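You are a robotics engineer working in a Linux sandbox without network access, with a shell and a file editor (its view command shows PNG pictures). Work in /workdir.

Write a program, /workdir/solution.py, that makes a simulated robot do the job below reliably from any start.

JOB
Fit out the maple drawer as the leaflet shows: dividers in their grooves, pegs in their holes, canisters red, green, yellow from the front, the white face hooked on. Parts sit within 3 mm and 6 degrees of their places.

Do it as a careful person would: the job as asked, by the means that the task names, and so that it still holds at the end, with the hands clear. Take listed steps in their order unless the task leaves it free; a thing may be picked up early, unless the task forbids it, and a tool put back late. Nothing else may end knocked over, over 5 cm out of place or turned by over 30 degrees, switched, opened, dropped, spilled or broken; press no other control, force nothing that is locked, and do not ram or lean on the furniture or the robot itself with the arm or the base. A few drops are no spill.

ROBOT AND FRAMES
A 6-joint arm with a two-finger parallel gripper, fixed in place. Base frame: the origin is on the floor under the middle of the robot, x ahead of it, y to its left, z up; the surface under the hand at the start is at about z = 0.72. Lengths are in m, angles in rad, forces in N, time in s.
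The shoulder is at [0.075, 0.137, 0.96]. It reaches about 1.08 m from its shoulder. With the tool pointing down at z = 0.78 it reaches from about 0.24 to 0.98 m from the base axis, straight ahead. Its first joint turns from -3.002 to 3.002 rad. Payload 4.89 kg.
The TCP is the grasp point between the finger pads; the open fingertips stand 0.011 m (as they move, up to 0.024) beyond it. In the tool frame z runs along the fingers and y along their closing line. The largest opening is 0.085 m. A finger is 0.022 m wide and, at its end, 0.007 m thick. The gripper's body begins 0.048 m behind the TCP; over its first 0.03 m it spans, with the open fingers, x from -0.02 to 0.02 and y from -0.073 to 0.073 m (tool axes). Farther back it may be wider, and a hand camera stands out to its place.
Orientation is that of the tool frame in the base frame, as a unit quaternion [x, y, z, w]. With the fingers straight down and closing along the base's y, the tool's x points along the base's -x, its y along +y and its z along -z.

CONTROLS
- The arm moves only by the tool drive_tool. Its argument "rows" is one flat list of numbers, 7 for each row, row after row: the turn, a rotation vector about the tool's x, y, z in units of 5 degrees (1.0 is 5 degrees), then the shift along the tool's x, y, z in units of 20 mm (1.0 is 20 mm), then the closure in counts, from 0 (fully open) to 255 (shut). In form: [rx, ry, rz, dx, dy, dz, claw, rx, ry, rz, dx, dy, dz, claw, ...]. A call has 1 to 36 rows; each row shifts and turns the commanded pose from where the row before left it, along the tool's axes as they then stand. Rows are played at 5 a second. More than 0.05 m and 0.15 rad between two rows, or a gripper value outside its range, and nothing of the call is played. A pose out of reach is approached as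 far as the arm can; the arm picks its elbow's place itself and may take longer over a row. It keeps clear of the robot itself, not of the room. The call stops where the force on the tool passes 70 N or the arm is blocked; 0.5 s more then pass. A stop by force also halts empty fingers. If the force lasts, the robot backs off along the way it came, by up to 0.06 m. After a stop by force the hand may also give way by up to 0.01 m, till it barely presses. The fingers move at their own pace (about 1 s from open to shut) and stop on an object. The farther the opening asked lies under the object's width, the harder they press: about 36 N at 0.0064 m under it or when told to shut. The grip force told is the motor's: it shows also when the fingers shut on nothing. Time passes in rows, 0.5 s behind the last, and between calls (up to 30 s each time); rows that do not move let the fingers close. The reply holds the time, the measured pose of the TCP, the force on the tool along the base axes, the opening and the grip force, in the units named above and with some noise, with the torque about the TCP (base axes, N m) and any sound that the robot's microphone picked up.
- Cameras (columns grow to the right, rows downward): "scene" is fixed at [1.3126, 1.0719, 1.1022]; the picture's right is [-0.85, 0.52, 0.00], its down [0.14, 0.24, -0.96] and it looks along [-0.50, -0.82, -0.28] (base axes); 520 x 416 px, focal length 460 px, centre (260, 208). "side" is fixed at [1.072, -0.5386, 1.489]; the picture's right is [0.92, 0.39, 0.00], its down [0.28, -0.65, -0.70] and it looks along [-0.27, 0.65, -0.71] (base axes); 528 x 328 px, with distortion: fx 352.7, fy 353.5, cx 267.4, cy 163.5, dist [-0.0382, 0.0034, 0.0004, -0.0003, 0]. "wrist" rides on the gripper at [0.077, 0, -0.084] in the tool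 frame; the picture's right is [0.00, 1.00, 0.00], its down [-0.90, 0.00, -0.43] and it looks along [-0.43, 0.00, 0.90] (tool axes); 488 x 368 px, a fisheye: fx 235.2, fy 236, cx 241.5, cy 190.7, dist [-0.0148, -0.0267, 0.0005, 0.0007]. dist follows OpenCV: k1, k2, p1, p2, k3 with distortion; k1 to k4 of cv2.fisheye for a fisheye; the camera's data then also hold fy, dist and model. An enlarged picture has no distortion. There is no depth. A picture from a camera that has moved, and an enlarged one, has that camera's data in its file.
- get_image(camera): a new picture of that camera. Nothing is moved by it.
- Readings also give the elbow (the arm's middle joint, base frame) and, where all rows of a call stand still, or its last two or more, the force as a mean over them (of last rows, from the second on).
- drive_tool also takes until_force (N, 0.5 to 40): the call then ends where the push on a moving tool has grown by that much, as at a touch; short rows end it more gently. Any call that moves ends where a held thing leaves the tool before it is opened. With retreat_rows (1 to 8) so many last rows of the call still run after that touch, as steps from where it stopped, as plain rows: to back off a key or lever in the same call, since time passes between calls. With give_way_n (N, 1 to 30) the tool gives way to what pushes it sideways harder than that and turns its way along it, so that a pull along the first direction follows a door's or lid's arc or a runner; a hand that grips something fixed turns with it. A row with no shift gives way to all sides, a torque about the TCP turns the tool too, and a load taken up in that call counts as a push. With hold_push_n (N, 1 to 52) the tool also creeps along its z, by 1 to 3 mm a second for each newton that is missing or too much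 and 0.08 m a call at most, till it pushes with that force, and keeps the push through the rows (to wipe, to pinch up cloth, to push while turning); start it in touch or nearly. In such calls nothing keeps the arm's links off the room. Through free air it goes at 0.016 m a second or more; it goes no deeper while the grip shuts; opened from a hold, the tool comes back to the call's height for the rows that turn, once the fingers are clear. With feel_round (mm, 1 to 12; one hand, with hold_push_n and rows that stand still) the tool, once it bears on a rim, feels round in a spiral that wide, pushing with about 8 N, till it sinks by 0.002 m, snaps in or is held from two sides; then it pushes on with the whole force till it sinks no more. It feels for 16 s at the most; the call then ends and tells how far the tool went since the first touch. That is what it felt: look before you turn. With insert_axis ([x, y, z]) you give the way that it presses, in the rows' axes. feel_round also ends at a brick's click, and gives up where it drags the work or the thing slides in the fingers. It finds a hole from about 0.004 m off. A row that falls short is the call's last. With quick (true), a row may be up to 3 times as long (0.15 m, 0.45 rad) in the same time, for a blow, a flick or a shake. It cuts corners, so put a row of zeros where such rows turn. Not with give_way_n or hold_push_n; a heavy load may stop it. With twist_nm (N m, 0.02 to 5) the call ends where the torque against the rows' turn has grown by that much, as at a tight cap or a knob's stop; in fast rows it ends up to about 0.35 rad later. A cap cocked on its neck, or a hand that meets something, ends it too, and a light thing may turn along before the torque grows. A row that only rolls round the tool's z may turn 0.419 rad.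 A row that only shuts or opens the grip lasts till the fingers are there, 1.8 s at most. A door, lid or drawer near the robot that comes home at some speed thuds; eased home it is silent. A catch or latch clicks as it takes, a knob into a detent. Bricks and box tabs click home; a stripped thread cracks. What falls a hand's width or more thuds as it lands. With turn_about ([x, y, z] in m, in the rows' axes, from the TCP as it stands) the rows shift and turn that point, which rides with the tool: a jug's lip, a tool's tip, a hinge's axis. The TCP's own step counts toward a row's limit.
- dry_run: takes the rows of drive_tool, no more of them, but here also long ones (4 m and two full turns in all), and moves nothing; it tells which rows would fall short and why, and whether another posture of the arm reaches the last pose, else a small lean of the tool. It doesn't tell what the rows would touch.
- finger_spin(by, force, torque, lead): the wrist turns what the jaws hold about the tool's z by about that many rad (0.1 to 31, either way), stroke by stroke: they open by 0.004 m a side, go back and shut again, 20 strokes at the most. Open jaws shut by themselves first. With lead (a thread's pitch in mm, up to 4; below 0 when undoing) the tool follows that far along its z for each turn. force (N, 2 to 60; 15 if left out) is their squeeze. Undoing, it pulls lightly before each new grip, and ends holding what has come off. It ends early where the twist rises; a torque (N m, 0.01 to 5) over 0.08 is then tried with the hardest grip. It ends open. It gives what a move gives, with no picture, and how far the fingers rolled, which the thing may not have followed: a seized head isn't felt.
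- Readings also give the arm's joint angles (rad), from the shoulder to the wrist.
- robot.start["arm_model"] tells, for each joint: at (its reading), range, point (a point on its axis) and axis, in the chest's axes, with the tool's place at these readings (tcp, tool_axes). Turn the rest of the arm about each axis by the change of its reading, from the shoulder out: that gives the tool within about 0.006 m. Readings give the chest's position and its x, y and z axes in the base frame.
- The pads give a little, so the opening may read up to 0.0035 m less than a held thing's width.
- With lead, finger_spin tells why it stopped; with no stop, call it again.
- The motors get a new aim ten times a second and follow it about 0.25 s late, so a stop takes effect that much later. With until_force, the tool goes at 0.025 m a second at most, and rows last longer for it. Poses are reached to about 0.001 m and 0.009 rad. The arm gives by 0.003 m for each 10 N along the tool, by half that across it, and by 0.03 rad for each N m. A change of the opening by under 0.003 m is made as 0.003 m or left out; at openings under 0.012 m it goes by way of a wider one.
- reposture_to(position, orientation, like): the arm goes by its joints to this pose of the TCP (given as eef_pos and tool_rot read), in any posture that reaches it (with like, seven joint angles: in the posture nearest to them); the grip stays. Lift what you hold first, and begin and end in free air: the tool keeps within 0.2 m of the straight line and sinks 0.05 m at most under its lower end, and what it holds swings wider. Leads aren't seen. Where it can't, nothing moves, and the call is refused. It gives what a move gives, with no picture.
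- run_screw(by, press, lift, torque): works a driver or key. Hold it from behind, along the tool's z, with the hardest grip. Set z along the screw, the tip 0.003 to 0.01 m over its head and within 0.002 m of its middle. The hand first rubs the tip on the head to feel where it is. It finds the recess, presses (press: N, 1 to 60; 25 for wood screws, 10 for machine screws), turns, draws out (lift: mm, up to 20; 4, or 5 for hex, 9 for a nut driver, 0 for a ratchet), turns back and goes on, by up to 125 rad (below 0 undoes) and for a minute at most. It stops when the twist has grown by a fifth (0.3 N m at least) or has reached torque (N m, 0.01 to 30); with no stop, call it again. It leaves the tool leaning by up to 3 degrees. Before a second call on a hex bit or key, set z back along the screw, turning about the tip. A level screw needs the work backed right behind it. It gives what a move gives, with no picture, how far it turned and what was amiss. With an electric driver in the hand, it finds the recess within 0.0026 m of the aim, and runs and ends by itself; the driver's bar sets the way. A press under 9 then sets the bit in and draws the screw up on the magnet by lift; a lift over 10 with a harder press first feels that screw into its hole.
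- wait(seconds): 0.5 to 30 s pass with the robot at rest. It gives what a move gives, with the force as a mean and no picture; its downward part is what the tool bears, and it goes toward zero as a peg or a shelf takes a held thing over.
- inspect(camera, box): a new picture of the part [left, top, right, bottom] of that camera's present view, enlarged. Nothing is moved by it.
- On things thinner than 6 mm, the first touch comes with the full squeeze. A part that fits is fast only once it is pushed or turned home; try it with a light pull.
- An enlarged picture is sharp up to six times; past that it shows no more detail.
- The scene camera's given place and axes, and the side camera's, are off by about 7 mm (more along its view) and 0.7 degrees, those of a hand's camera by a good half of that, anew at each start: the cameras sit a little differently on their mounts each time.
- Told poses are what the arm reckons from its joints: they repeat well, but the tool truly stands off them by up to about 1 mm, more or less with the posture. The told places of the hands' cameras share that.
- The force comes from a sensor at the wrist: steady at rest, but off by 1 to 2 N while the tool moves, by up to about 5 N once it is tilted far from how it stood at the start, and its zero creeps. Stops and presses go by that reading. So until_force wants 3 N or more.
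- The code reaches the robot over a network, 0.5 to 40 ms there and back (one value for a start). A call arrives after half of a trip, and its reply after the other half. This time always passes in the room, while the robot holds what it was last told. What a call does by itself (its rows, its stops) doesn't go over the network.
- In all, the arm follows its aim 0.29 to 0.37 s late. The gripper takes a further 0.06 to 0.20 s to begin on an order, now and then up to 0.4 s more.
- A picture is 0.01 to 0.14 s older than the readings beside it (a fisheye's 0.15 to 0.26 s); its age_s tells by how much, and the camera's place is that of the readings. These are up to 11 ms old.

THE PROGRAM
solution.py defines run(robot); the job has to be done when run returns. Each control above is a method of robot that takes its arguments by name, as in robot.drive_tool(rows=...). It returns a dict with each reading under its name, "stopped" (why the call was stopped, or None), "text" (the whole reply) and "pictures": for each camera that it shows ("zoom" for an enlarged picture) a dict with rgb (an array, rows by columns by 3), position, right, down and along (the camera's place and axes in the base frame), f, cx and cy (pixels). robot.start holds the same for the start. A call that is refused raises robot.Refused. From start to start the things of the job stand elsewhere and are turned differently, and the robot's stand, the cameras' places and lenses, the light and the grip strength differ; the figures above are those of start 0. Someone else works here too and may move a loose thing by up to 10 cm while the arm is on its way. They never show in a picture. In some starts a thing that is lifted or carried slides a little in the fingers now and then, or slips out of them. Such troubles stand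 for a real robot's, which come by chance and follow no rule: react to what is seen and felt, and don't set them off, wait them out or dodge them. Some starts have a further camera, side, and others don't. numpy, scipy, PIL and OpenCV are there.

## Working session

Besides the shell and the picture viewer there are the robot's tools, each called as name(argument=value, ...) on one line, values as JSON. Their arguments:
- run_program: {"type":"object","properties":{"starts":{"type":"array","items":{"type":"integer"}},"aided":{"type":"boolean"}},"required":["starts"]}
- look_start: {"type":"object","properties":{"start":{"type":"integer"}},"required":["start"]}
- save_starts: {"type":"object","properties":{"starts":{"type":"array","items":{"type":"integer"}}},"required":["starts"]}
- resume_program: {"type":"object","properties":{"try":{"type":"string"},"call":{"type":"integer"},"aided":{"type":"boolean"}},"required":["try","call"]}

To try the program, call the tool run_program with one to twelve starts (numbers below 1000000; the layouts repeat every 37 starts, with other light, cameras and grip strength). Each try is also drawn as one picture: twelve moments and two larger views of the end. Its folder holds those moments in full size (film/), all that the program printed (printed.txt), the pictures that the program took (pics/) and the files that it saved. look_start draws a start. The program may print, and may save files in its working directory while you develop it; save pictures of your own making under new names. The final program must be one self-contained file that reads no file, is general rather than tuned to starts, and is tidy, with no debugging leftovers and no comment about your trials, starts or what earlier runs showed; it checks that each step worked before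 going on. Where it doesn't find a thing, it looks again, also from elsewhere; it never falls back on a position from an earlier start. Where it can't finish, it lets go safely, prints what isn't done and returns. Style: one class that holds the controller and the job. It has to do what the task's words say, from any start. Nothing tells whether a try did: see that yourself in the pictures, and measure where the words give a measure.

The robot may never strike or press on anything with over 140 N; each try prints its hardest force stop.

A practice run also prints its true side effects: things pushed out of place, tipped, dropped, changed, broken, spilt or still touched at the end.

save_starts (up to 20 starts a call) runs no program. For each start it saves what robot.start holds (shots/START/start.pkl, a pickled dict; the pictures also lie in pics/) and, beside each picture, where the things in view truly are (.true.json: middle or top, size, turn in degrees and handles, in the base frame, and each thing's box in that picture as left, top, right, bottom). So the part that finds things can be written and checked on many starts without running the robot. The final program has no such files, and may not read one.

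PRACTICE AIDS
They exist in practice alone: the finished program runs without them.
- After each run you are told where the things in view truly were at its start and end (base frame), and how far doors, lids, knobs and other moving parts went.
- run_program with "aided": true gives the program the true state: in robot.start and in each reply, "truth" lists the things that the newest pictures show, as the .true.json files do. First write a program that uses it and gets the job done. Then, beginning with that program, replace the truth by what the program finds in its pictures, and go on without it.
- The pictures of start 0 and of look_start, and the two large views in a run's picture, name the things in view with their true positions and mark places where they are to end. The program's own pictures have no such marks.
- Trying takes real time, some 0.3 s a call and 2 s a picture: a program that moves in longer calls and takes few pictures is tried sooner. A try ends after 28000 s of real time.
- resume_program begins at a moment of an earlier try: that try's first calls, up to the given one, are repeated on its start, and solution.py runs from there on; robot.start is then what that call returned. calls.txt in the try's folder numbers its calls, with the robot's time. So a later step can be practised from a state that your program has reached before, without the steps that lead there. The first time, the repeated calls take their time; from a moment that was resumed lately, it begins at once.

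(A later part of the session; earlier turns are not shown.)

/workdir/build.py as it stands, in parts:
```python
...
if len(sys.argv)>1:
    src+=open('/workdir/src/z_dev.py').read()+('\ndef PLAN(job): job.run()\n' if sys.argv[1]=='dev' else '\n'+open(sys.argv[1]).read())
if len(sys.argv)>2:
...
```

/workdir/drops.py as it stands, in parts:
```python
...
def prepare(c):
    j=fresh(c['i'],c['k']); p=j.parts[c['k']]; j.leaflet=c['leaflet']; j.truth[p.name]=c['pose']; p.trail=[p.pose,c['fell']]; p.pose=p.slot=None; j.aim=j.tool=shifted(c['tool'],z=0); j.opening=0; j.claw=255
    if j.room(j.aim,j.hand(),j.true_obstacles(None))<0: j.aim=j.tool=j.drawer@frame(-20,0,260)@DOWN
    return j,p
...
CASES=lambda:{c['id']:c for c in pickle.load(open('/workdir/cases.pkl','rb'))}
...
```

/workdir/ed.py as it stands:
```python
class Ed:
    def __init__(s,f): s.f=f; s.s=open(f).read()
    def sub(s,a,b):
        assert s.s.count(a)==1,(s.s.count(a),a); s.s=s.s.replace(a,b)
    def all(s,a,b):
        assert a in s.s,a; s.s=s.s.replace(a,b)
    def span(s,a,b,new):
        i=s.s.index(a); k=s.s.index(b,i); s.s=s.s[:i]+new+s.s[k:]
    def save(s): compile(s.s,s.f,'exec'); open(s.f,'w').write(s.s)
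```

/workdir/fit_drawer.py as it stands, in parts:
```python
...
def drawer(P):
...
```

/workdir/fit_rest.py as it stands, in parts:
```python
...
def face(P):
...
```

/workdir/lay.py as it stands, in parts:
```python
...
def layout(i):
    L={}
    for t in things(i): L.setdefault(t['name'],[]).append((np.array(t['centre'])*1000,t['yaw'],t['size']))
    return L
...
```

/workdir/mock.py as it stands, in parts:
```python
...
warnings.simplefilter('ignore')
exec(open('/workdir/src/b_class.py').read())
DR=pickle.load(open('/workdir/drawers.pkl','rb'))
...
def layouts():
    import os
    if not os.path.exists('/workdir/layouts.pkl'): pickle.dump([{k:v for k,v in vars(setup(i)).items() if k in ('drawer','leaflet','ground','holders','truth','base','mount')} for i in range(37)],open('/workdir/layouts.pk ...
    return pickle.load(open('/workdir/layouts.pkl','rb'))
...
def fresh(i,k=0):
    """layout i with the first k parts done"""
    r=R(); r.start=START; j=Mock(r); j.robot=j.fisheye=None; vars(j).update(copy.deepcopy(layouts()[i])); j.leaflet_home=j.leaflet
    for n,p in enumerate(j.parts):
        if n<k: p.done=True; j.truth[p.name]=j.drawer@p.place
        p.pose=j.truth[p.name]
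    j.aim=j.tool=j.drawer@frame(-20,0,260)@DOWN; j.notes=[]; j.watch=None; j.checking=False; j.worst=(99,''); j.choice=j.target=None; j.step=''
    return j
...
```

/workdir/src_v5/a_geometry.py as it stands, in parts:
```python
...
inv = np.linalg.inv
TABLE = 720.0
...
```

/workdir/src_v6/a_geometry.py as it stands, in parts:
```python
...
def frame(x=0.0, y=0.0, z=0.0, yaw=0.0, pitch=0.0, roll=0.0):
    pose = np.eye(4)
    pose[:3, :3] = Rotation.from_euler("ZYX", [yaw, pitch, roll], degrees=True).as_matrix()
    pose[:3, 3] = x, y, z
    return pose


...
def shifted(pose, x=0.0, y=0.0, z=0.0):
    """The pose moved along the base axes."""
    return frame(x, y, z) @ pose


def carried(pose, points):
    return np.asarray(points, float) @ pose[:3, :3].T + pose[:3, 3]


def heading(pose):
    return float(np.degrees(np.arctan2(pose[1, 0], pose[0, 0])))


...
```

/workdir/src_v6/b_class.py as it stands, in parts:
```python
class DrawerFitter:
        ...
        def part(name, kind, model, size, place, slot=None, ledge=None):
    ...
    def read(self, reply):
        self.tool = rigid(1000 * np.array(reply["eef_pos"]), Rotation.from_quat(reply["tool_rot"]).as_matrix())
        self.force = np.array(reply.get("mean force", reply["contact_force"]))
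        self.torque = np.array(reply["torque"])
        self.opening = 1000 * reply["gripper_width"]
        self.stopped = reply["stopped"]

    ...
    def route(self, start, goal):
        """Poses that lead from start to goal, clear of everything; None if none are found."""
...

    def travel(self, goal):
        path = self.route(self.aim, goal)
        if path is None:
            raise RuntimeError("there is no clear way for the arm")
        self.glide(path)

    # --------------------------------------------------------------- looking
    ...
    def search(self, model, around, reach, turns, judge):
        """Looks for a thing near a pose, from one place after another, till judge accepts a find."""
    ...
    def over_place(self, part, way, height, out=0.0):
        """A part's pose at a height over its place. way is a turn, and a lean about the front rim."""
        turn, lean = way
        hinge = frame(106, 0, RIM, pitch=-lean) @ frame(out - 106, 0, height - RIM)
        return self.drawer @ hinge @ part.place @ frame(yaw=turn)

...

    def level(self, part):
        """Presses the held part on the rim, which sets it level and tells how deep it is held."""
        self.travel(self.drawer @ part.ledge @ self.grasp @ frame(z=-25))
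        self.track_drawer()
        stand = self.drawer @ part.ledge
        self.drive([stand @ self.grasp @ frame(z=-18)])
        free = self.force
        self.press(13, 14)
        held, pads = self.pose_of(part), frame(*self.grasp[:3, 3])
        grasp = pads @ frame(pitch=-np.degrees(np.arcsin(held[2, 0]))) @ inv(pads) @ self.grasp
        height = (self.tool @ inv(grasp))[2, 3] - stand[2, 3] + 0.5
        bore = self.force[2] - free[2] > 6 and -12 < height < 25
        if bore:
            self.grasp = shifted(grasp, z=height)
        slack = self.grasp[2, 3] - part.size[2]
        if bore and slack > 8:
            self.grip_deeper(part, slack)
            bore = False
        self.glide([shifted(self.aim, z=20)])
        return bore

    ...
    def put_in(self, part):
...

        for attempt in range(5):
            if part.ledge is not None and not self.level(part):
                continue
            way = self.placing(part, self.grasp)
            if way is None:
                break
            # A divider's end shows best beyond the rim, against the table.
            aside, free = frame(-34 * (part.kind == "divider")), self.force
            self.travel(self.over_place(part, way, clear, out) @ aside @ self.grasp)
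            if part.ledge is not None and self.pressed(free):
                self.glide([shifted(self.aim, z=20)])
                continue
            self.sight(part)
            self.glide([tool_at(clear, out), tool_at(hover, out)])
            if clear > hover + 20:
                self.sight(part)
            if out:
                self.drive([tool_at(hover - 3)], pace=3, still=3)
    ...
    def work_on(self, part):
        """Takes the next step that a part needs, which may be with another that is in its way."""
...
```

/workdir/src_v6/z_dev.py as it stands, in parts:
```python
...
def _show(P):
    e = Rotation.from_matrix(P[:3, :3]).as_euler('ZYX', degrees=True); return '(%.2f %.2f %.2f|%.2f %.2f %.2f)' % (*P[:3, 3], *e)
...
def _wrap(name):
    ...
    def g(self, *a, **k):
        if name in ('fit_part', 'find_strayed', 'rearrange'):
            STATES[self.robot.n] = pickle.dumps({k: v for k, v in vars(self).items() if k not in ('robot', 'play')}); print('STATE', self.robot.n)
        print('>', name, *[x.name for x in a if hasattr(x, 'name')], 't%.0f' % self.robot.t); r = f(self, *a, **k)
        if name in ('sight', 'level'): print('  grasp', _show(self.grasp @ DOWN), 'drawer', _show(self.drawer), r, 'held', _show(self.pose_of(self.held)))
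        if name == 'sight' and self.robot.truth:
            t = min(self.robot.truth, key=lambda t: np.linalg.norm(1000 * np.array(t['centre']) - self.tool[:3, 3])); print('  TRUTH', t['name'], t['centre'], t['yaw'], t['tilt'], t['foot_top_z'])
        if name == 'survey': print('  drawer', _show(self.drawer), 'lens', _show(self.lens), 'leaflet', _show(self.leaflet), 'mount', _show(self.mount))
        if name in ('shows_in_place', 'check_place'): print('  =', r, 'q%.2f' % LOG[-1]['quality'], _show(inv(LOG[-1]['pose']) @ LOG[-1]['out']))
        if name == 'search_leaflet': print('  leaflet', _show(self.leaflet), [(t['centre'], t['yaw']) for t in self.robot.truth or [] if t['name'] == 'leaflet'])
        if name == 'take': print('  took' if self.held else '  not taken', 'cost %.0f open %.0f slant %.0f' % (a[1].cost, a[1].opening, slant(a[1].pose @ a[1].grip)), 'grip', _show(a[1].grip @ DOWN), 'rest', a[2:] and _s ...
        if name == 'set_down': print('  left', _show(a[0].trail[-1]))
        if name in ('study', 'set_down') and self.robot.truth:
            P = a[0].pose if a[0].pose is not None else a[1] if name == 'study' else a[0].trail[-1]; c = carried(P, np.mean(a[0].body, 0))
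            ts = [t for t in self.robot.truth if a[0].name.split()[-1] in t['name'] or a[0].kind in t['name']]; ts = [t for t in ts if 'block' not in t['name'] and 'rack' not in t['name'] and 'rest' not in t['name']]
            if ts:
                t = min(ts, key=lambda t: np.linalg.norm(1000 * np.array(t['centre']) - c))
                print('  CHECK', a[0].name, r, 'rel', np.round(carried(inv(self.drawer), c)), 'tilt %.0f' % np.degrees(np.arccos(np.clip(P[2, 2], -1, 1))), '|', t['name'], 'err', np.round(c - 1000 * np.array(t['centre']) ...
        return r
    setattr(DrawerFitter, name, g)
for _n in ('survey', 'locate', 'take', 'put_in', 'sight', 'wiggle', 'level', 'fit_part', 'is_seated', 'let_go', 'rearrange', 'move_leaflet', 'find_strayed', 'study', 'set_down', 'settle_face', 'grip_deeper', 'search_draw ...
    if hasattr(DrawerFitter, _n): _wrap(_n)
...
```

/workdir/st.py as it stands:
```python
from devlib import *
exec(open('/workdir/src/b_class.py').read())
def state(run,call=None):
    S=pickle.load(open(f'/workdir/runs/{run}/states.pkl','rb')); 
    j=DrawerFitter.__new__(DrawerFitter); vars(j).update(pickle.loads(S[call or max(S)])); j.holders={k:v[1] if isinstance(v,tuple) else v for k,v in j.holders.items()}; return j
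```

```bash
cd /workdir && export OMP_NUM_THREADS=1 OPENBLAS_NUM_THREADS=1 && cat > /tmp/a.py <<'E'
import sys; sys.path.insert(0,'/workdir')
from mock import *
for i in range(37):
    j=fresh(i); L=lay.layout(i)
    print(i,np.round(j.drawer[:2,3]),round(heading(j.drawer)),'rack',np.round((inv(j.drawer)@j.holders['divider'])[:2,3]),round(heading(j.holders['divider'])),sum(len(L[n]) for n in L if 'divider' in n and 'rack' not in n),'block',np.round((inv(j.drawer)@j.holders['peg'])[:2,3]),len(L.get('walnut cup peg',[])), 'leaf',np.round((inv(j.drawer)@j.leaflet)[:2,3]), 'face',np.round((inv(j.drawer)@j.face.pose)[:2,3]),[np.round((inv(j.drawer)@c.pose)[:2,3]).tolist() for c in j.canisters])
E
python3 /tmp/a.py | head -80
```

```text
0 [816. 236.] 0 rack [  67. -359.] 10 5 block [-122. -366.] 6 leaf [-316.  -44.] face [-85. 264.] [[-15.0, 364.0], [-123.0, 390.0], [92.0, 403.0]]
1 [776. 230.] -1 rack [  85. -291.] 1 5 block [ -97. -362.] 6 leaf [-317.  -86.] face [-32. 282.] [[-15.0, 409.0], [-145.0, 403.0], [131.0, 394.0]]
2 [880.  49.] 0 rack [  36. -255.] 11 5 block [-145. -334.] 6 leaf [-314.  -16.] face [-51. 278.] [[-9.0, 440.0], [-105.0, 394.0], [82.0, 388.0]]
3 [860.  78.] 0 rack [  72. -294.] 6 5 block [-165. -302.] 6 leaf [-337.   92.] face [-11. 238.] [[9.0, 390.0], [-168.0, 414.0], [139.0, 379.0]]
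4 [759. 191.] 0 rack [  39. -321.] -11 5 block [-164. -317.] 6 leaf [-327.   51.] face [ -7. 266.] [[11.0, 380.0], [-130.0, 409.0], [142.0, 402.0]]
5 [767.  66.] 1 rack [  58. -323.] 16 5 block [-130. -313.] 6 leaf [-314.  -61.] face [-35. 278.] [[6.0, 368.0], [-125.0, 410.0], [135.0, 387.0]]
6 [804.  83.] 0 rack [  54. -309.] -8 5 block [-125. -275.] 6 leaf [-328.  -38.] face [-24. 226.] [[17.0, 392.0], [-162.0, 340.0], [159.0, 319.0]]
7 [708. 116.] 1 rack [  38. -299.] -21 5 block [-160. -279.] 6 leaf [-350.  -93.] face [ 17. 261.] [[10.0, 423.0], [-229.0, 394.0], [122.0, 397.0]]
8 [768. 228.] 0 rack [  56. -327.] 6 5 block [-133. -363.] 6 leaf [-304.  -46.] face [-36. 248.] [[-4.0, 376.0], [-227.0, 326.0], [152.0, 352.0]]
9 [806. 235.] 0 rack [  96. -286.] -4 5 block [ -95. -370.] 6 leaf [-311.  -52.] face [ 28. 241.] [[9.0, 404.0], [-96.0, 388.0], [113.0, 390.0]]
10 [867.  74.] 0 rack [  65. -284.] -7 5 block [-116. -278.] 6 leaf [-304.  -92.] face [-25. 258.] [[-9.0, 423.0], [-177.0, 378.0], [110.0, 367.0]]
11 [886.  68.] 0 rack [  39. -320.] -24 5 block [-194. -275.] 6 leaf [-366.   54.] face [-61. 298.] [[-7.0, 408.0], [-197.0, 412.0], [104.0, 421.0]]
12 [762.  86.] 0 rack [  36. -305.] -6 5 block [-142. -350.] 6 leaf [-338.   -5.] face [  4. 275.] [[-6.0, 385.0], [-177.0, 386.0], [93.0, 404.0]]
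13 [809. 243.] 0 rack [  83. -303.] 4 5 block [-103. -343.] 6 leaf [-300.  -39.] face [-26. 249.] [[9.0, 348.0], [-142.0, 360.0], [103.0, 338.0]]
14 [816. 133.] -1 rack [  63. -335.] 9 5 block [-173. -348.] 6 leaf [-313.  -27.] face [  1. 281.] [[-14.0, 410.0], [-140.0, 394.0], [121.0, 397.0]]
15 [769. 182.] 0 rack [  83. -357.] 21 5 block [-119. -331.] 6 leaf [-302.  -36.] face [-35. 258.] [[-8.0, 414.0], [-173.0, 386.0], [160.0, 404.0]]
16 [808. 179.] 0 rack [  79. -289.] 17 5 block [-133. -348.] 6 leaf [-302.    2.] face [-39. 304.] [[4.0, 390.0], [-180.0, 406.0], [133.0, 409.0]]
17 [714. 234.] 0 rack [  69. -313.] 8 5 block [-146. -340.] 6 leaf [-341.   15.] face [-39. 213.] [[16.0, 362.0], [-220.0, 382.0], [135.0, 307.0]]
18 [722.  75.] 1 rack [  72. -330.] 11 5 block [-163. -318.] 6 leaf [-348.  -34.] face [ 13. 250.] [[6.0, 379.0], [-103.0, 411.0], [119.0, 417.0]]
19 [876.  74.] 0 rack [  34. -284.] -8 5 block [-160. -278.] 6 leaf [-331.  -40.] face [-97. 272.] [[-12.0, 385.0], [-173.0, 422.0], [116.0, 403.0]]
20 [816. 187.] 0 rack [  75. -360.] -3 5 block [-118. -282.] 6 leaf [-325.  -35.] face [  4. 224.] [[-1.0, 378.0], [-127.0, 370.0], [97.0, 381.0]]
21 [768. 133.] 0 rack [  37. -317.] -6 5 block [-134. -351.] 6 leaf [-310.  -29.] face [-43. 254.] [[-7.0, 360.0], [-165.0, 367.0], [160.0, 335.0]]
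22 [816. 166.] 0 rack [  87. -309.] -5 5 block [-154. -283.] 6 leaf [-325.  -20.] face [-83. 294.] [[-17.0, 409.0], [-186.0, 389.0], [75.0, 390.0]]
23 [841.  82.] 0 rack [  43. -321.] 1 5 block [-133. -310.] 6 leaf [-339.  -66.] face [-67. 260.] [[-40.0, 404.0], [-140.0, 409.0], [67.0, 391.0]]
24 [811.  80.] 0 rack [  80. -289.] -7 5 block [-156. -312.] 6 leaf [-338.  -14.] face [-14. 242.] [[9.0, 340.0], [-162.0, 398.0], [125.0, 350.0]]
25 [776. 114.] 0 rack [  46. -339.] 1 5 block [-204. -321.] 6 leaf [-352.   97.] face [-43. 276.] [[-10.0, 373.0], [-202.0, 378.0], [131.0, 388.0]]
26 [705. 108.] 1 rack [  73. -272.] 13 5 block [-121. -279.] 6 leaf [-289.  -27.] face [ 35. 242.] [[23.0, 366.0], [-191.0, 355.0], [162.0, 351.0]]
27 [754. 294.] 0 rack [  49. -340.] -4 5 block [-123. -349.] 6 leaf [-334.  -49.] face [ -8. 231.] [[-2.0, 390.0], [-159.0, 340.0], [95.0, 352.0]]
28 [761. 179.] 0 rack [  99. -351.] -1 5 block [ -97. -367.] 6 leaf [-306.  -47.] face [-16. 300.] [[-12.0, 392.0], [-222.0, 389.0], [103.0, 398.0]]
29 [817. 181.] 0 rack [  93. -330.] 30 5 block [-134. -357.] 6 leaf [-341.  -59.] face [-32. 226.] [[-41.0, 315.0], [-153.0, 336.0], [73.0, 369.0]]
30 [773. 218.] 0 rack [  58. -295.] -18 5 block [-215. -220.] 6 leaf [-346.   75.] face [-39. 258.] [[-16.0, 420.0], [-177.0, 378.0], [83.0, 372.0]]
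31 [728. 263.] 0 rack [  38. -332.] 9 5 block [-155. -256.] 6 leaf [-363.   27.] face [-18. 276.] [[-27.0, 402.0], [-156.0, 390.0], [94.0, 390.0]]
32 [755. 236.] 0 rack [  63. -324.] -8 5 block [-104. -363.] 6 leaf [-290.  -92.] face [ -9. 238.] [[13.0, 362.0], [-115.0, 372.0], [106.0, 392.0]]
33 [717. 174.] 1 rack [  40. -326.] 0 5 block [-200. -269.] 6 leaf [-324.   60.] face [ -6. 233.] [[9.0, 355.0], [-123.0, 397.0], [141.0, 375.0]]
34 [871. 130.] 1 rack [  55. -322.] -2 5 block [-230. -292.] 6 leaf [-325.   30.] face [ -5. 218.] [[2.0, 392.0], [-88.0, 326.0], [132.0, 362.0]]
35 [713.  79.] 0 rack [  78. -319.] -11 5 block [-116. -312.] 6 leaf [-292.  -46.] face [-35. 261.] [[4.0, 367.0], [-162.0, 375.0], [144.0, 379.0]]
36 [829. 239.] 0 rack [  46. -340.] -25 5 block [-190. -294.] 6 leaf [-358.  -19.] face [-12. 244.] [[-14.0, 383.0], [-124.0, 368.0], [91.0, 375.0]]
```

```bash
cd /workdir && export OMP_NUM_THREADS=1 OPENBLAS_NUM_THREADS=1 && cat lay.py && cat > /tmp/a.py <<'E'
import sys; sys.path.insert(0,'/workdir')
from st import *
import lay
j=state('024_start39')
print(np.round(j.drawer[:3,3]),{k:(np.round(v[:3,3]),round(heading(v))) for k,v in j.holders.items()})
L=lay.layout(2)
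for n in L:
    if 'divider' in n: print(n,[(np.round(c),y) for c,y,_ in L[n]])
E
python3 /tmp/a.py | head -80
```

```text
from devlib import *
import glob
def things(i):
    T={}
    for f in sorted(glob.glob(f'/workdir/shots/{i}/pics/*.true.json')):
        for t in json.load(open(f))['things']: T[(t['name'],tuple(t['centre']))]=t
    return list(T.values())
def layout(i):
    L={}
    for t in things(i): L.setdefault(t['name'],[]).append((np.array(t['centre'])*1000,t['yaw'],t['size']))
    return L
if __name__=='__main__':
  for i in range(37):
    L=layout(i); o='%2d'%i
    for n,k in (('maple drawer box','D'),('leaflet','L'),('white drawer face','F'),('red canister','r'),('green canister','g'),('yellow canister','y')):
        if n in L:
            c,y,s=L[n][0]; o+=' %s(%3.0f,%4.0f,%4.0f)'%(k,c[0],c[1],y)+('%4.0f'%np.hypot(c[0]-60,c[1]) if k in 'rgyF' else '')
        else: o+=' %s ?'%k
    P=np.mean([c for c,_,_ in L.get('walnut cup peg',[])],0); R=[c for n in L if 'divider' in n and 'rack' not in n for c,_,_ in L[n]]; R=np.mean(R,0)
    print(o,'P(%3.0f,%4.0f) R(%3.0f,%4.0f)'%(*P[:2],*R[:2]))
  print({n for i in range(37) for n in layout(i)})
[866.  79. 720.] {'face': (array([831., 323., 726.]), 7), 'peg': (array([ 733., -284.,  720.]), -13), 'divider': (array([ 914., -207.,  720.]), 12)}
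long notched divider [(array([ 906., -167.,  748.]), 101.0)]
long plain divider [(array([ 898., -128.,  748.]), 101.0), (array([ 914., -206.,  748.]), 101.0)]
short notched divider [(array([ 930., -284.,  748.]), 101.0), (array([ 922., -245.,  748.]), 101.0)]
```

```bash
cd /workdir && export OMP_NUM_THREADS=1 OPENBLAS_NUM_THREADS=1 && cat > /tmp/a.py <<'E'
import sys; sys.path.insert(0,'/workdir')
from mock import *
Ls=layouts()
for i in range(37):
    L=lay.layout(i)
    if 'maple drawer box' in L:
        c,y,_=L['maple drawer box'][0]; d=np.round(Ls[i]['drawer'][:2,3]-c[:2])
        if abs(d).max()>4: print(i,d,c,y)
    else: print(i,'no truth')
E
python3 /tmp/a.py
```

```text
0 no truth
1 no truth
2 no truth
3 no truth
4 no truth
5 no truth
6 no truth
7 no truth
8 no truth
9 no truth
10 no truth
11 no truth
12 no truth
13 no truth
14 no truth
15 no truth
16 no truth
17 no truth
18 no truth
19 no truth
20 no truth
21 no truth
22 no truth
23 no truth
24 no truth
25 no truth
26 no truth
27 no truth
28 no truth
29 no truth
30 no truth
31 no truth
32 no truth
33 no truth
34 no truth
35 no truth
36 no truth
```

```bash
cd /workdir && export OMP_NUM_THREADS=1 OPENBLAS_NUM_THREADS=1 && ls runs | tr '\n' ' ' | cut -c1-3000; cat > /tmp/a.py <<'E'
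import sys; sys.path.insert(0,'/workdir')
from mock import *
import glob,re
Ls=layouts(); seen={}
for f in sorted(glob.glob('/workdir/runs/*/dev.txt')):
    m=re.search(r'(?m)^  drawer \(([-\d.]+) ([-\d.]+) [-\d.]+\|([-\d.]+).*leaflet \(([-\d.]+) ([-\d.]+) [-\d.]+\|([-\d.]+)',open(f).read())
    if m: seen[int(re.search(r'start(\d+)',f).group(1))%37]=[float(x) for x in m.groups()]
for i in sorted(seen):
    d=np.round(Ls[i]['drawer'][:2,3]-seen[i][:2]); e=np.round(Ls[i]['leaflet'][:2,3]-seen[i][3:5])
    if abs(d).max()>4 or abs(e).max()>8: print(i,d,e)
print(sorted(seen))
E
python3 /tmp/a.py
```

```text
002_start1 004_start0 005_start0 006_start0 007_start0 007_start34 007_start37 007_start7 008_start0 009_start0 010_start18 011_start18 012_start18 013_start18 014_start18 015_start18 016_start18 017_start18 018_start0 018_start11 018_start34 019_start1 019_start10 019_start12 019_start13 019_start2 019_start3 019_start4 019_start5 019_start6 019_start7 019_start8 019_start9 020_start1 020_start10 020_start13 020_start14 020_start15 020_start16 020_start17 020_start19 020_start2 020_start20 020_start21 020_start9 021_start13 021_start22 021_start23 021_start24 021_start25 021_start26 021_start27 021_start28 021_start29 021_start30 021_start31 021_start9 022_start0 022_start1 022_start2 022_start3 022_start4 022_start5 023_start1 023_start12 023_start17 023_start2 023_start5 023_start7 024_start38 024_start39 024_start40 024_start41 024_start42 024_start64 024_start66 024_start67 024_start69 024_start70 024_start72 024_start73 
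0 [-1.  6.] [-2.  3.]
1 [12.  1.] [ 1. -2.]
2 [ 14. -30.] [-0. -1.]
3 [-5. -3.] [-0.  1.]
4 [-7. 12.] [-0.  1.]
5 [  1. -16.] [ -0. -18.]
7 [ -8. -14.] [-15. -17.]
9 [-9.  4.] [ 1. -4.]
10 [ 3. -7.] [ 1. -2.]
12 [-2.  6.] [-1. -1.]
13 [-6. 14.] [-1.  2.]
15 [5. 3.] [-4. -2.]
16 [-7. -1.] [-0. -3.]
17 [-1.  5.] [-3.  1.]
19 [12. -6.] [ 1. -2.]
20 [1. 6.] [-2.  4.]
22 [  1. -14.] [ -5. -15.]
23 [26.  3.] [-0. -0.]
24 [-5. -1.] [-1. -4.]
25 [ 12. -16.] [-0. -3.]
26 [-10. -20.] [ 1. -1.]
27 [-11.  14.] [-16.  15.]
28 [-5. -2.] [-7. -5.]
30 [  6. -13.] [  7. -14.]
31 [ 13. -18.] [1. 0.]
32 [-9.  6.] [ 1. -3.]
33 [ 1. -6.] [-0.  3.]
36 [13.  8.] [ 0. -6.]
[0, 1, 2, 3, 4, 5, 7, 9, 10, 12, 13, 14, 15, 16, 17, 19, 20, 21, 22, 23, 24, 25, 26, 27, 28, 29, 30, 31, 32, 33, 35, 36]
```

```bash
cd /workdir && grep -h "slipped out" runs/*/dev.txt runs/*/printed.txt 2>/dev/null | sed 's/.*: the //' | sort | uniq -c; for f in runs/*/dev.txt; do n=$(grep -c "left the tool" $f); [ $n -gt 0 ] && echo -n "$(basename $(dirname $f)):$n "; done; echo; grep -h -B12 "left the tool" runs/0{19,20,21,24}*/dev.txt | grep -E "^> (take|put_in|level|set_down)|left the tool" | cut -c1-110 | grep -B1 "left the tool" | head -70
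```

```text
      4 back short divider slipped out of the fingers
      3 first plain divider slipped out of the fingers
      3 front short divider slipped out of the fingers
      1 green canister slipped out of the fingers
      3 long notched divider slipped out of the fingers
      1 peg 3 slipped out of the fingers
      3 peg 5 slipped out of the fingers
      8 red canister slipped out of the fingers
      2 second plain divider slipped out of the fingers
      4 white face slipped out of the fingers
      5 yellow canister slipped out of the fingers
020_start14:1 020_start15:1 020_start19:1 021_start13:1 021_start22:1 021_start25:1 021_start28:1 023_start1:1 023_start12:1 024_start38:1 024_start39:2 024_start40:1 024_start66:3 024_start67:2 024_start72:1 024_start73:2 grep: runs/019*/dev.txt: No such file or directory
```

```bash
cd /workdir && for f in runs/0{19,20,21,23,24}*/; do g=$(ls $f/dev.txt $f/printed.txt 2>/dev/null | head -1); grep -E "^> |left the tool|slipped" $g | grep -B1 -A1 "left the tool" | cut -c1-150 | sed "s|^|$(basename $f) |" | sed 's/F \[.*\] w/w/' | grep -v -- "--"; done | cut -c1-170 | head -80
```

```text
019_start12 > check_place peg 3 t260
019_start12   #178 t265.9 4r [ 606.8 -322.6  823. ] w0.0 stopped in row 4: the held thing left the tool; the command
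019_start12 peg 3: the peg 3 slipped out of the fingers
020_start14 > level white face t556
020_start14   #373 t557.9 17r [825.  373.7 907.2] w0.0 stopped in row 4: the held thing left the tool; the commanded pose i
020_start14 white face: the white face slipped out of the fingers
020_start15 > put_in red canister t321
020_start15   #233 t322.4 16r [768.2 539.1 899.7] w6.1 stopped in row 5: the held thing left the tool; the commanded pose i
020_start15 red canister: the red canister slipped out of the fingers
020_start19 > put_in peg 5 t284
020_start19   #199 t285.4 13r [ 753.3 -132.6  877.8] w0.0 stopped in row 4: the held thing left the tool; the commanded 
020_start19 peg 5: the peg 5 slipped out of the fingers
021_start13 > check_place first plain divider t82
021_start13   #57 t87.9 4r [886.7  19.3 805.6] w0.0 stopped in row 4: the held thing left the tool; the commanded pos
021_start13 first plain divider: the first plain divider slipped out of the fingers
021_start22 > level back short divider t127
021_start22   #85 t130.8 20r [720.8  56.2 915.3] w0.0 stopped in row 16: the held thing left the tool; the commanded pos
021_start22 back short divider: the back short divider slipped out of the fingers
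021_start25 > level second plain divider t94
021_start25   #65 t96.0 8r [766.5 -30.1 862.7] w0.0 stopped in row 6: the held thing left the tool; the commanded pose is
021_start25 second plain divider: the second plain divider slipped out of the fingers
021_start28 > check_place long notched divider t35
021_start28   #24 t41.4 4r [ 860.2 -131.7  800.4] w0.0 stopped in row 4: the held thing left the tool; the commanded p
021_start28 long notched divider: the long notched divider slipped out of the fingers
023_start1 > set_down back short divider t226
023_start1   #138 t228.7 24r [ 684.7 -112.7  971.9] w0.0 stopped in row 8: the held thing left the tool; the commanded 
023_start1 back short divider: the back short divider slipped out of the fingers
023_start12 > check_place red canister t568
023_start12   #345 t575.2 4r [752.6 471.9 812.4] w18.7 stopped in row 4: the held thing left the tool; the commanded p
023_start12 red canister: the red canister slipped out of the fingers
024_start38 > level long notched divider t38
024_start38   #30 t47.8 6r [729.2 136.7 852.8] w0.0 stopped in row 6: the held thing left the tool; the commanded pose
024_start38 long notched divider: the long notched divider slipped out of the fingers
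024_start39 > level back short divider t124
024_start39   #85 t126.1 18r [ 825.5 -131.4  914.4] w0.0 stopped in row 9: the held thing left the tool; the commanded p
024_start39 back short divider: the back short divider slipped out of the fingers
024_start39 > put_in green canister t446
024_start39   #302 t448.2 16r [860.7 345.2 925. ] w24.3 stopped in row 6: the held thing left the tool; the commanded pose 
024_start39 green canister: the green canister slipped out of the fingers
024_start40 > check_place white face t470
024_start40   #311 t476.6 4r [847.5 312.3 850. ] w0.0 stopped in row 4: the held thing left the tool; the commanded pos
024_start40 white face: the white face slipped out of the fingers
024_start66 > put_in red canister t333
024_start66   #231 t335.1 15r [799.6 421.7 924.5] w7.3 stopped in row 5: the held thing left the tool; the commanded pose 
024_start66 red canister: the red canister slipped out of the fingers
024_start66 > put_in red canister t378
024_start66   #255 t379.9 15r [787.2 460.1 924.2] w0.0 stopped in row 4: the held thing left the tool; the commanded po
024_start66 red canister: the red canister slipped out of the fingers
024_start66 > check_place yellow canister t485
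024_start66   #320 t491.9 4r [762.2 532.7 812.5] w22.7 stopped in row 4: the held thing left the tool; the commanded 
024_start66 yellow canister: the yellow canister slipped out of the fingers
024_start67 > level first plain divider t65
024_start67   #50 t74.8 8r [733.4 204.3 852.3] w0.0 stopped in row 8: the held thing left the tool; the commanded pose 
024_start67 first plain divider: the first plain divider slipped out of the fingers
024_start67 > level front short divider t210
024_start67   #136 t213.0 22r [726.6 -18.2 915.6] w0.0 stopped in row 11: the held thing left the tool; the commanded p
024_start67 front short divider: the front short divider slipped out of the fingers
024_start72 > put_in yellow canister t433
024_start72   #300 t435.9 18r [722.4 215.8 925.7] w17.1 stopped in row 11: the held thing left the tool; the commanded
024_start72 yellow canister: the yellow canister slipped out of the fingers
024_start73 > level front short divider t212
024_start73   #137 t214.0 23r [ 814.6 -139.1  914.8] w0.0 stopped in row 5: the held thing left the tool; the commanded po
024_start73 front short divider: the front short divider slipped out of the fingers
024_start73 > put_in yellow canister t542
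024_start73   #356 t544.3 16r [699.4 547.7 923.6] w0.0 stopped in row 5: the held thing left the tool; the commanded pos
024_start73 yellow canister: the yellow canister slipped out of the fingers
```

```bash
cd /workdir && export OMP_NUM_THREADS=1 OPENBLAS_NUM_THREADS=1 && cat > /tmp/a.py <<'E'
import sys; sys.path.insert(0,'/workdir')
from mock import *
import glob,re
Ls=layouts(); seen={}
for f in sorted(glob.glob('/workdir/runs/*/dev.txt')+glob.glob('/workdir/runs/01[89]*/printed.txt')):
    m=re.search(r'(?m)^  drawer \(([-\d.]+) ([-\d.]+) [-\d.]+\|([-\d.]+).*leaflet \(([-\d.]+) ([-\d.]+) [-\d.]+\|([-\d.]+)',open(f).read())
    if m: seen[int(re.search(r'start(\d+)',f).group(1))%37]=[float(x) for x in m.groups()]
for i in sorted(seen):
    s=seen[i]; Ls[i]['drawer']=frame(s[0],s[1],TABLE,s[2]); Ls[i]['leaflet']=frame(s[3],s[4],TABLE,s[5])
print(len(seen))
pickle.dump(Ls,open('/workdir/layouts.pkl','wb'))
E
python3 /tmp/a.py
cat > /tmp/e.py <<'E'
import sys; sys.path.insert(0,'/workdir')
from ed import Ed
e=Ed('/workdir/src/b_class.py')
e.sub('''    def travel(self, goal):
        path = self.route(self.aim, goal)
        if path is None:
''','''    def travel(self, goal):
        stops = [self.aim, *self.round_the_back(goal), goal]
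        legs = [self.route(one, other) for one, other in zip(stops, stops[1:])]
        path = sum(legs, []) if all(legs) else self.route(self.aim, goal)
        if path is None:
''')
e.sub('''    def travel(self, goal):
''','''    def round_the_back(self, goal):
        """Stops that keep a peg from passing over the compartments, which are too narrow for the fingers."""
        start, end = inv(self.drawer) @ self.aim, inv(self.drawer) @ goal
        x, y, _ = start[:3, 3]
        if self.held not in self.pegs or y > 40 or abs(x) < 112 and y > -162:
            return []
        places = [(-150, -200)] * bool(x > -130) + [(-150, end[1, 3])]
        return [self.drawer @ shifted(end, *(place - end[:2, 3])) for place in places]

    def travel(self, goal):
''')
e.save()
E
python3 /tmp/e.py; grep -n "self.travel(" src/b_class.py
```

```text
36
323:        self.travel(self.within_reach(self.viewpoint(target, distance, yaw, tilt)))
360:            self.travel(frame(x, y, TABLE + 540, pitch=12) @ DOWN)
459:            self.travel(self.within_reach(self.leaflet @ frame(x, y, 520, pitch=20) @ DOWN))
726:        self.travel(hover_over(part.pose @ choice.grip))
870:        self.travel(shifted(tool, z=25))
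953:            self.travel(self.leaflet @ grip @ frame(z=-60))
1002:        self.travel(self.drawer @ part.ledge @ self.grasp @ frame(z=-25))
1082:            self.travel(self.over_place(part, way, clear, out) @ aside @ self.grasp)
1130:        self.travel(touch @ frame(z=-48))
```

```bash
cd /workdir && export OMP_NUM_THREADS=1 OPENBLAS_NUM_THREADS=1 && cat > /tmp/e.py <<'E'
import sys; sys.path.insert(0,'/workdir')
from ed import Ed
e=Ed('/workdir/src/b_class.py')
e.span('''    def round_the_back(self, goal):''','''        legs = [''','''    def travel(self, goal, by_way_of=()):
        stops = [self.aim, *by_way_of, goal]
''')
e.sub('''    def level(self, part):
''','''    def round_the_back(self, goal):
        """Stops that keep a peg from passing over the compartments, which are too narrow for the fingers."""
        (x, y, _), end = carried(inv(self.drawer), self.aim[:3, 3]), inv(self.drawer) @ goal
        if self.held.kind != "peg" or y > 40 or abs(x) < 112 and y > -162:
            return []
        places = [(-150, -200)] * bool(x > -130) + [(-150, end[1, 3])]
        return [self.drawer @ shifted(end, *(place - end[:2, 3])) for place in places]

    def level(self, part):
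''')
e.sub('''            aside, free = frame(-34 * (part.kind == "divider")), self.force
            self.travel(self.over_place(part, way, clear, out) @ aside @ self.grasp)
''','''            above = self.over_place(part, way, clear, out) @ frame(-34 * (part.kind == "divider")) @ self.grasp
            free = self.force
            self.travel(above, self.round_the_back(above))
''')
e.save()
e=Ed('/workdir/src/z_dev.py')
e.sub("if name in ('fit_part', 'find_strayed', 'rearrange'):","if name in ('fit_part', 'find_strayed', 'make_room'):")
e.sub("'rest', a[2:] and _show(a[2]))","'rest', a[1].rest is not None and _show(a[1].rest))")
e.sub("'rearrange', 'move_leaflet'","'make_room', 'drag', 'move_leaflet'")
e.sub("""        if name == 'set_down': print""","""        if name == 'drag': print('  dragged', _show(a[1]), np.round(a[2]))
        if name == 'set_down': print""")
e.save()
E
python3 /tmp/e.py; cat phys.py | head -80; time python3 drops.py gen 560
```

```text
"""small rigid-body drop model for offline planner tests (mm, s)"""
import numpy as np
from scipy.spatial.transform import Rotation as Rot
def surf(box,step):
    lo,hi=np.array(box,float); ax=[np.linspace(a,b,max(2,int((b-a)/step)+1)) for a,b in zip(lo,hi)]
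    P=np.stack(np.meshgrid(*ax,indexing='ij'),-1).reshape(-1,3); return P[((P==lo)|(P==hi)).any(1)]
def shape_points(part):
    """points, radii"""
    if part.kind=='peg':
        a=np.arange(14)*2*np.pi/14; ring=lambda r,z:np.c_[r*np.cos(a),r*np.sin(a),np.full(14,z)]
        z=np.linspace(19,58,9); P=np.r_[np.c_[0*z,0*z,z],ring(7.7,11.2),ring(7.2,66),ring(3.8,0)]; return P,np.r_[np.full(9,8.),np.zeros(42)]
    if part.kind=='canister':
        P=surf(np.add(part.body,[[4],[-4]]),9); return P,np.full(len(P),4.)
    if part.kind=='divider':
        P=surf(np.add(part.body,[[1],[-1]]),6.5); return P,np.ones(len(P))
    P=np.concatenate([surf(np.add(b,[[1],[-1]]),11) for b in part.model.boxes]); return P,np.ones(len(P))
def settle(part,pose,obstacles,v=(0,0,0),w=(0,0,0),mu=.55,T=1.6,dt=.004):
    P,r=shape_points(part); s=np.array(part.size,float); c0=np.array([0,0,s[2]/2+(4.5 if part.kind=='peg' else 0)]); P=P-c0
    I0=np.diag(12/np.array([s[1]**2+s[2]**2,s[0]**2+s[2]**2,s[0]**2+s[1]**2]))
    R=pose[:3,:3].copy(); x=pose[:3,3]+R@c0; v=np.array(v,float); w=np.array(w,float); rad=np.linalg.norm(P,axis=1).max()+8
    B=np.array([b for b,_ in obstacles],float); M=np.array([m for _,m in obstacles]); still=0; 
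    for k in range(int(T/dt)):
        v[2]-=9810*dt
        l=np.einsum('ni,nij->nj',x-M[:,:3,3],M[:,:3,:3]); near=np.linalg.norm(np.maximum(np.maximum(B[:,0]-l,l-B[:,1]),0),axis=1)<rad+np.linalg.norm(v)*dt
        if near.any():
            b,m=B[near],M[near]; A=P@R.T; L=(A+x-m[:,None,:3,3])@m[:,:3,:3]
            lo,hi=b[:,:1]-L,L-b[:,1:]; q=np.maximum(lo,hi); out=np.maximum(q,0); d=np.linalg.norm(out,axis=2)+np.minimum(q.max(2),0)-r
            i,j=np.nonzero(d<1+dt*(np.linalg.norm(v)+rad*np.linalg.norm(w)))
            if len(i):
                if len(i)>40: o=np.argsort(d[i,j]-.004*np.linalg.norm(A[j],axis=1))[:40]; i,j=i[o],j[o]
                qq=q[i,j]; n=np.where(qq.max(1,keepdims=True)>0,out[i,j],qq==qq.max(1,keepdims=True))*np.where(hi[i,j]>lo[i,j],1,-1); n=n/np.linalg.norm(n,axis=1,keepdims=True)
                n=np.einsum('nij,nj->ni',m[i,:3,:3],n); a=A[j]-n*r[j,None]; dd=d[i,j]; I=R@I0@R.T
                t1=np.cross(n,[.3,.5,.81]); t1/=np.linalg.norm(t1,axis=1,keepdims=True); D=np.stack([n,t1,np.cross(n,t1)],1)
                J=np.concatenate([D,np.cross(a[:,None],D)],2).reshape(-1,6); W=np.eye(6); W[3:,3:]=I; K=J@W@J.T
                u=np.r_[v,w]; rhs=(J@u).reshape(-1,3); rhs[:,0]+=np.where(dd>0,dd/dt,np.maximum(.15*np.minimum(dd+.1,0)/dt,-40))
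                Lip=np.linalg.eigvalsh(np.linalg.cholesky(W).T@(J.T@J)@np.linalg.cholesky(W))[-1]; lam=y=np.zeros((len(i),3)); 
                for it in range(45):
                    z=y-((K@y.ravel()).reshape(-1,3)+rhs)/Lip; z[:,0]=np.maximum(z[:,0],0); z[:,1:]*=np.minimum(1,mu*z[:,0]/(np.hypot(z[:,1],z[:,2])+1e-9))[:,None]
                    y=z+it/(it+3)*(z-lam); lam=z
                u=u+W@(J.T@lam.ravel()); v,w=u[:3],u[3:]*(.97 if lam.any() else 1)
        x=x+v*dt; R=Rot.from_rotvec(w*dt).as_matrix()@R
        still=still+1 if np.linalg.norm(v)<6 and np.linalg.norm(w)<.12 else 0
        if still>25: break
    out=np.eye(4); out[:3,:3]=R; out[:3,3]=x-R@c0; return out
real	2m20.262s
user	4m31.013s
sys	0m2.136s
```

```bash
cd /workdir && export OMP_NUM_THREADS=1 OPENBLAS_NUM_THREADS=1 && LIMIT=40 timeout 570 python3 drops.py peg 110 2>&1 | cut -c1-260
```

```text
4 FAIL peg 6 (-15 138 28) ax(-0.73 -0.69 -0.00) row 18/21 worst 32 look ! there is no way to grip the peg 6 11s
8 ok peg 2 (-159 -109 8) ax(0.84 -0.54 0.00) row 5/22 worst 1 put drag [-13.  -7.]|hold c44 s15 o23|set [-267. -347.    8.] up0.0|hold c34 s30 o30|set [-287. -387.   33.] up1.0|take c10 s0 o32 28s
22 ok peg 3 (-135 90 8) ax(-0.39 -0.92 0.00) row 13/21 worst -4 set drag [-14.   4.]|hold c60 s10 o30|set [-302.  253.    8.] up0.0|hold c42 s45 o30|set [-262.  253.   33.] up1.0|take c24 s0 o32 15s
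15 FAIL peg 5 (-163 39 8) ax(0.63 0.78 -0.00) row 12/18 worst 5 set hold c16 s0 o30|set [-211.  312.    8.] up0.0|hold c68 s60 o30|set [-211.  312.    8.] up0.0|hold c68 s60 o30|TIMEOUT ['fit_part', 'work_on', 'set_down', 'set_down', 'route', 'detour'] 39s
39 ok peg 4 (-141 -88 8) ax(0.44 -0.90 0.00) row 4/18 worst 0 put drag [-13.  -7.]|hold c34 s10 o30|set [-314. -411.    8.] up0.0|hold c45 s30 o30|set [-334. -431.   33.] up1.0|take c0 s0 o32 11s
64 FAIL peg 6 (-41 141 28) ax(0.51 -0.86 -0.00) row 17/20 worst 47 look ! there is no way to grip the peg 6 8s
50 FAIL peg 5 (-170 122 8) ax(0.48 0.88 0.00) row 14/20 worst 5 set hold c21 s0 o30|set [-222.  253.    8.] up0.0|hold c67 s60 o30|set [-222.  253.    8.] up0.0|hold c67 s60 o30|TIMEOUT ['fit_part', 'work_on', 'set_down', 'set_down', 'spots', 'table_spots'] 39
71 FAIL peg 2 (-133 88 8) ax(-0.47 -0.88 -0.00) row 10/22 worst 6 drag drag [ 0. 70.]|drag [ 4. 14.]|TIMEOUT ['fit_part', 'work_on', 'way_to_take', '<genexpr>', 'choose', 'holds'] 39s
106 ok peg 6 (-144 -53 8) ax(0.56 -0.83 0.00) row 8/20 worst 0 put drag [-11.  11.]|hold c41 s10 o30|set [-214. -402.    8.] up0.0|hold c38 s30 o30|set [-234. -422.   33.] up1.0|take c0 s0 o32 11s
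120 FAIL peg 6 (-148 -251 18) ax(0.73 -0.58 -0.36) row 5/23 worst 8 set hold c26 s6 o30|set [-289. -278.    8.] up0.0|hold c87 s60 o30|hold c87 s60 o30|hold c89 s60 o30|hold c91 s60 o30|hold c93 s60 o30|TIMEOUT ['fit_part', 'work_on', 'way_to_take', '<genexpr>
130 FAIL peg 3 (-137 -91 8) ax(-0.46 -0.89 0.00) row 7/20 worst 26 look TIMEOUT ['fit_part', 'work_on', 'make_room', 'make_room', 'would_help', 'way_to_take'] 37s
165 FAIL peg 3 (43 49 28) ax(0.40 -0.92 -0.00) row 18/21 worst 42 look ! there is no way to grip the peg 3 7s
172 ok peg 2 (1 130 28) ax(-0.98 -0.21 -0.00) row 17/23 worst 0 put drag [14. -4.]|hold c51 s20 o30|set [-328.  282.    8.] up0.0|hold c43 s45 o30|set [-248.  282.   33.] up1.0|take c6 s0 o32 11s
141 FAIL peg 5 (-135 111 8) ax(0.98 -0.18 0.00) row 14/19 worst 10 drag drag [-18.  30.]|TIMEOUT ['fit_part', 'work_on', 'way_to_take', '<genexpr>', 'choose', 'holds'] 39s
193 ok peg 4 (19 115 28) ax(0.93 0.37 0.00) row 17/21 worst 2 put drag [ -0. -15.]|hold c6 s0 o23|set [-283.  275.    8.] up0.0|hold c34 s30 o30|set [-303.  255.   33.] up1.0|take c26 s0 o32 14s
204 FAIL peg 4 (46 141 28) ax(0.95 0.30 -0.00) row 17/20 worst 45 look ! there is no way to grip the peg 4 7s
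218 FAIL peg 6 (-23 142 28) ax(0.27 0.96 -0.00) row 19/22 worst 47 look ! there is no way to grip the peg 6 8s
197 FAIL peg 6 (-86 133 52) ax(-0.07 -0.30 0.95) row 16/20 worst 14 drag drag [13. -8.]|drag [14. -4.]|drag [  7. -13.]|TIMEOUT ['fit_part', 'work_on', 'way_to_take', '<genexpr>', 'choose', 'holds'] 40s
232 FAIL peg 4 (39 134 28) ax(-0.44 0.90 -0.00) row 16/19 worst 42 look ! there is no way to grip the peg 4 7s
253 FAIL peg 2 (-180 -143 8) ax(0.17 0.98 0.00) row 9/23 worst 5 set hold c8 s0 o30|set [-298. -341.    8.] up0.0|hold c34 s30 o30|set [-298. -341.   33.] up1.0|take c11 s0 o32|take c11 s0 o32|take c11 s0 o32|take c15 s0 o24|take c12 s0 o32|take c12 s0 o24|tak
270 FAIL peg 3 (-29 56 28) ax(-0.69 0.73 0.00) row 16/21 worst 7 set drag [11. 11.]|hold c28 s20 o23|set [-298. -321.    8.] up0.0|hold c34 s30 o30|set [-278. -301.   33.] up1.0|take c36 s0 o32|take c36 s0 o32|take c37 s0 o24|take c38 s0 o24|take c37 s0 o32|TI
288 ok peg 5 (-136 -109 8) ax(-0.58 -0.82 0.00) row 7/20 worst 5 set drag [ -8. -13.]|hold c78 s46 o23|set [-291. -420.    8.] up0.0|hold c45 s45 o30|set [-311. -440.   33.] up1.0|take c0 s0 o32 10s
319 ok peg 2 (49 94 28) ax(-0.36 0.93 0.00) row 16/21 worst 0 put drag [ -7. -13.]|hold c30 s15 o23|set [ -74. -277.    8.] up0.0|hold c34 s30 o30|set [ -74. -397.   33.] up1.0|take c0 s0 o32 14s
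316 ok peg 6 (-147 -19 8) ax(-0.31 -0.95 0.00) row 10/22 worst 5 set drag [-11. -11.]|hold c47 s10 o30|set [-345.  275.    8.] up0.0|hold c42 s45 o30|set [-365.  255.   33.] up1.0|take c38 s0 o32 26s
351 ok peg 4 (-130 -138 8) ax(0.06 -1.00 -0.00) row 3/18 worst -0 set drag [ -0. -15.]|hold c37 s15 o30|set [-334. -353.    8.] up0.0|hold c34 s30 o30|set [-334. -373.   33.] up1.0|take c0 s0 o32 11s
344 ok peg 5 (-132 -180 8) ax(-0.25 0.97 0.00) row 3/19 worst 1 set drag [-7. 13.]|drag [-4. 15.]|drag [-7. 13.]|hold c10 s0 o23|set [-267. -359.    8.] up0.0|hold c34 s30 o30|set [-307. -359.   33.] up1.0|take c6 s0 o32 27s
368 ok peg 2 (-137 161 8) ax(-0.40 -0.92 -0.00) row 11/21 worst -4 set hold c32 s20 o23|set [-295.  309.    8.] up0.0|hold c43 s30 o30|set [-295.  329.   33.] up1.0|take c0 s0 o32 4s
379 ok peg 4 (-145 73 8) ax(0.39 -0.92 0.00) row 10/20 worst 0 put drag [-11.  11.]|hold c32 s10 o30|set [-249. -223.    8.] up0.0|hold c36 s30 o30|set [-269. -243.   33.] up1.0|take c0 s0 o32 10s
ok 95 of 110 mean 8s FAILED: 4 15 64 50 71 120 130 165 141 204 218 197 232 253 270
```

```bash
cd /workdir && export OMP_NUM_THREADS=1 OPENBLAS_NUM_THREADS=1 && cat > /tmp/a.py <<'E'
import sys; sys.path.insert(0,'/workdir')
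from drops import *
for n in map(int,sys.argv[1:]):
    c=CASES()[n]; j,p=prepare(c); j.checking=True; j.main=p; print(n,'layout',c['i'],np.round(j.drawer[:2,3]),'leaflet',np.round(j.leaflet[:2,3]))
    for k in range(9):
        t=time.process_time(); j.notes=[]
        try: j.work_on(p)
        except RuntimeError as e: print('  !',e, [f.name for f in traceback.extract_tb(sys.exc_info()[2])][1:]); j.setbacks+=1
        print('  ',j.notes,'aim',np.round(j.aim[:3,3]),np.round(j.aim[:3,2],2),np.round(j.aim[:3,0],2),'%.1fs'%(time.process_time()-t))
        if p.done: break
E
python3 /tmp/a.py 15 253 120 2>&1 | cut -c1-220
```

```text
15 layout 34 [866. 129.] leaflet [546. 156.]
   [] aim [703. 157. 841.] [ 0.08 -0.23 -0.97] [-0.32  0.92 -0.24] 0.1s
   ['hold c16 s0 o30'] aim [695. 153. 781.] [ 0.  0. -1.] [0.43 0.9  0.  ] 4.6s
   ['set [-211.  312.    8.] up0.0'] aim [638. 446. 789.] [-0.  0. -1.] [ 0.96 -0.26 -0.  ] 0.9s
   ['hold c68 s60 o30'] aim [631. 448. 779.] [ 0.84 -0.23 -0.5 ] [ 0.48 -0.13  0.87] 1.7s
   ['set [-211.  312.    8.] up0.0'] aim [606. 455. 772.] [ 0.84 -0.23 -0.5 ] [ 0.48 -0.13  0.87] 30.2s
   ['hold c68 s60 o30'] aim [631. 448. 779.] [ 0.84 -0.23 -0.5 ] [ 0.48 -0.13  0.87] 0.5s
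   ['set [-191.  332.   33.] up1.0'] aim [700. 443. 817.] [-0.41  0.29 -0.87] [ 0.71 -0.5  -0.5 ] 26.9s
   ['take c0 s0 o32'] aim [675. 461. 818.] [ 0. -0. -1.] [-0.91 -0.42  0.  ] 0.1s
   [] aim [804. 198. 837.] [-0.  0. -1.] [-1.  0.  0.] 0.1s
253 layout 21 [766. 130.] leaflet [458. 104.]
   [] aim [591. -24. 840.] [ 0.01 -0.24 -0.97] [-0.05  0.97 -0.24] 0.1s
   ['hold c8 s0 o30'] aim [601. -24. 781.] [ 0. -0. -1.] [-0.83  0.56 -0.  ] 2.4s
   ['set [-298. -341.    8.] up0.0'] aim [ 479. -226.  789.] [ 0. -0. -1.] [-0.58  0.81 -0.  ] 0.2s
   ['hold c34 s30 o30'] aim [ 475. -220.  784.] [-0.29  0.41 -0.87] [-0.51  0.7   0.5 ] 0.4s
   ['set [-298. -341.   33.] up1.0'] aim [ 430. -185.  792.] [ 0.72 -0.49 -0.5 ] [-0.41  0.28 -0.87] 4.3s
  ! there is no clear way for the arm ['work_on', 'take', 'take', 'travel']
   ['take c11 s0 o32'] aim [ 430. -185.  792.] [ 0.72 -0.49 -0.5 ] [-0.41  0.28 -0.87] 4.8s
  ! there is no clear way for the arm ['work_on', 'take', 'take', 'travel']
   ['take c11 s0 o32'] aim [ 430. -185.  792.] [ 0.72 -0.49 -0.5 ] [-0.41  0.28 -0.87] 4.7s
  ! there is no clear way for the arm ['work_on', 'take', 'take', 'travel']
   ['take c11 s0 o32'] aim [ 430. -185.  792.] [ 0.72 -0.49 -0.5 ] [-0.41  0.28 -0.87] 4.3s
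  ! there is no clear way for the arm ['work_on', 'take', 'take', 'travel']
   ['take c15 s0 o24'] aim [ 430. -185.  792.] [ 0.72 -0.49 -0.5 ] [-0.41  0.28 -0.87] 4.1s
120 layout 12 [764.  80.] leaflet [426.  80.]
   [] aim [ 613. -174.  849.] [-0.05 -0.24 -0.97] [ 0.2   0.95 -0.24] 0.1s
   ['hold c26 s6 o30'] aim [ 614. -164.  793.] [ 0.04 -0.09 -0.99] [ 0.39 -0.92  0.1 ] 2.1s
   ['set [-289. -278.    8.] up0.0'] aim [ 482. -202.  791.] [-0.23  0.12 -0.97] [ 0.86 -0.44 -0.26] 0.7s
  ! there is no clear way for the arm ['work_on', 'take', 'take', 'travel']
   ['hold c87 s60 o30'] aim [ 482. -202.  791.] [-0.23  0.12 -0.97] [ 0.86 -0.44 -0.26] 5.7s
  ! there is no clear way for the arm ['work_on', 'take', 'take', 'travel']
   ['hold c87 s60 o30'] aim [ 482. -202.  791.] [-0.23  0.12 -0.97] [ 0.86 -0.44 -0.26] 5.9s
  ! there is no clear way for the arm ['work_on', 'take', 'take', 'travel']
   ['hold c89 s60 o30'] aim [ 482. -202.  791.] [-0.23  0.12 -0.97] [ 0.86 -0.44 -0.26] 5.6s
  ! there is no clear way for the arm ['work_on', 'take', 'take', 'travel']
   ['hold c91 s60 o30'] aim [ 482. -202.  791.] [-0.23  0.12 -0.97] [ 0.86 -0.44 -0.26] 5.3s
  ! there is no clear way for the arm ['work_on', 'take', 'take', 'travel']
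   ['hold c93 s60 o30'] aim [ 482. -202.  791.] [-0.23  0.12 -0.97] [ 0.86 -0.44 -0.26] 6.1s
  ! there is no clear way for the arm ['work_on', 'take', 'take', 'travel']
   ['hold c89 s60 o30'] aim [ 482. -202.  791.] [-0.23  0.12 -0.97] [ 0.86 -0.44 -0.26] 5.4s
```

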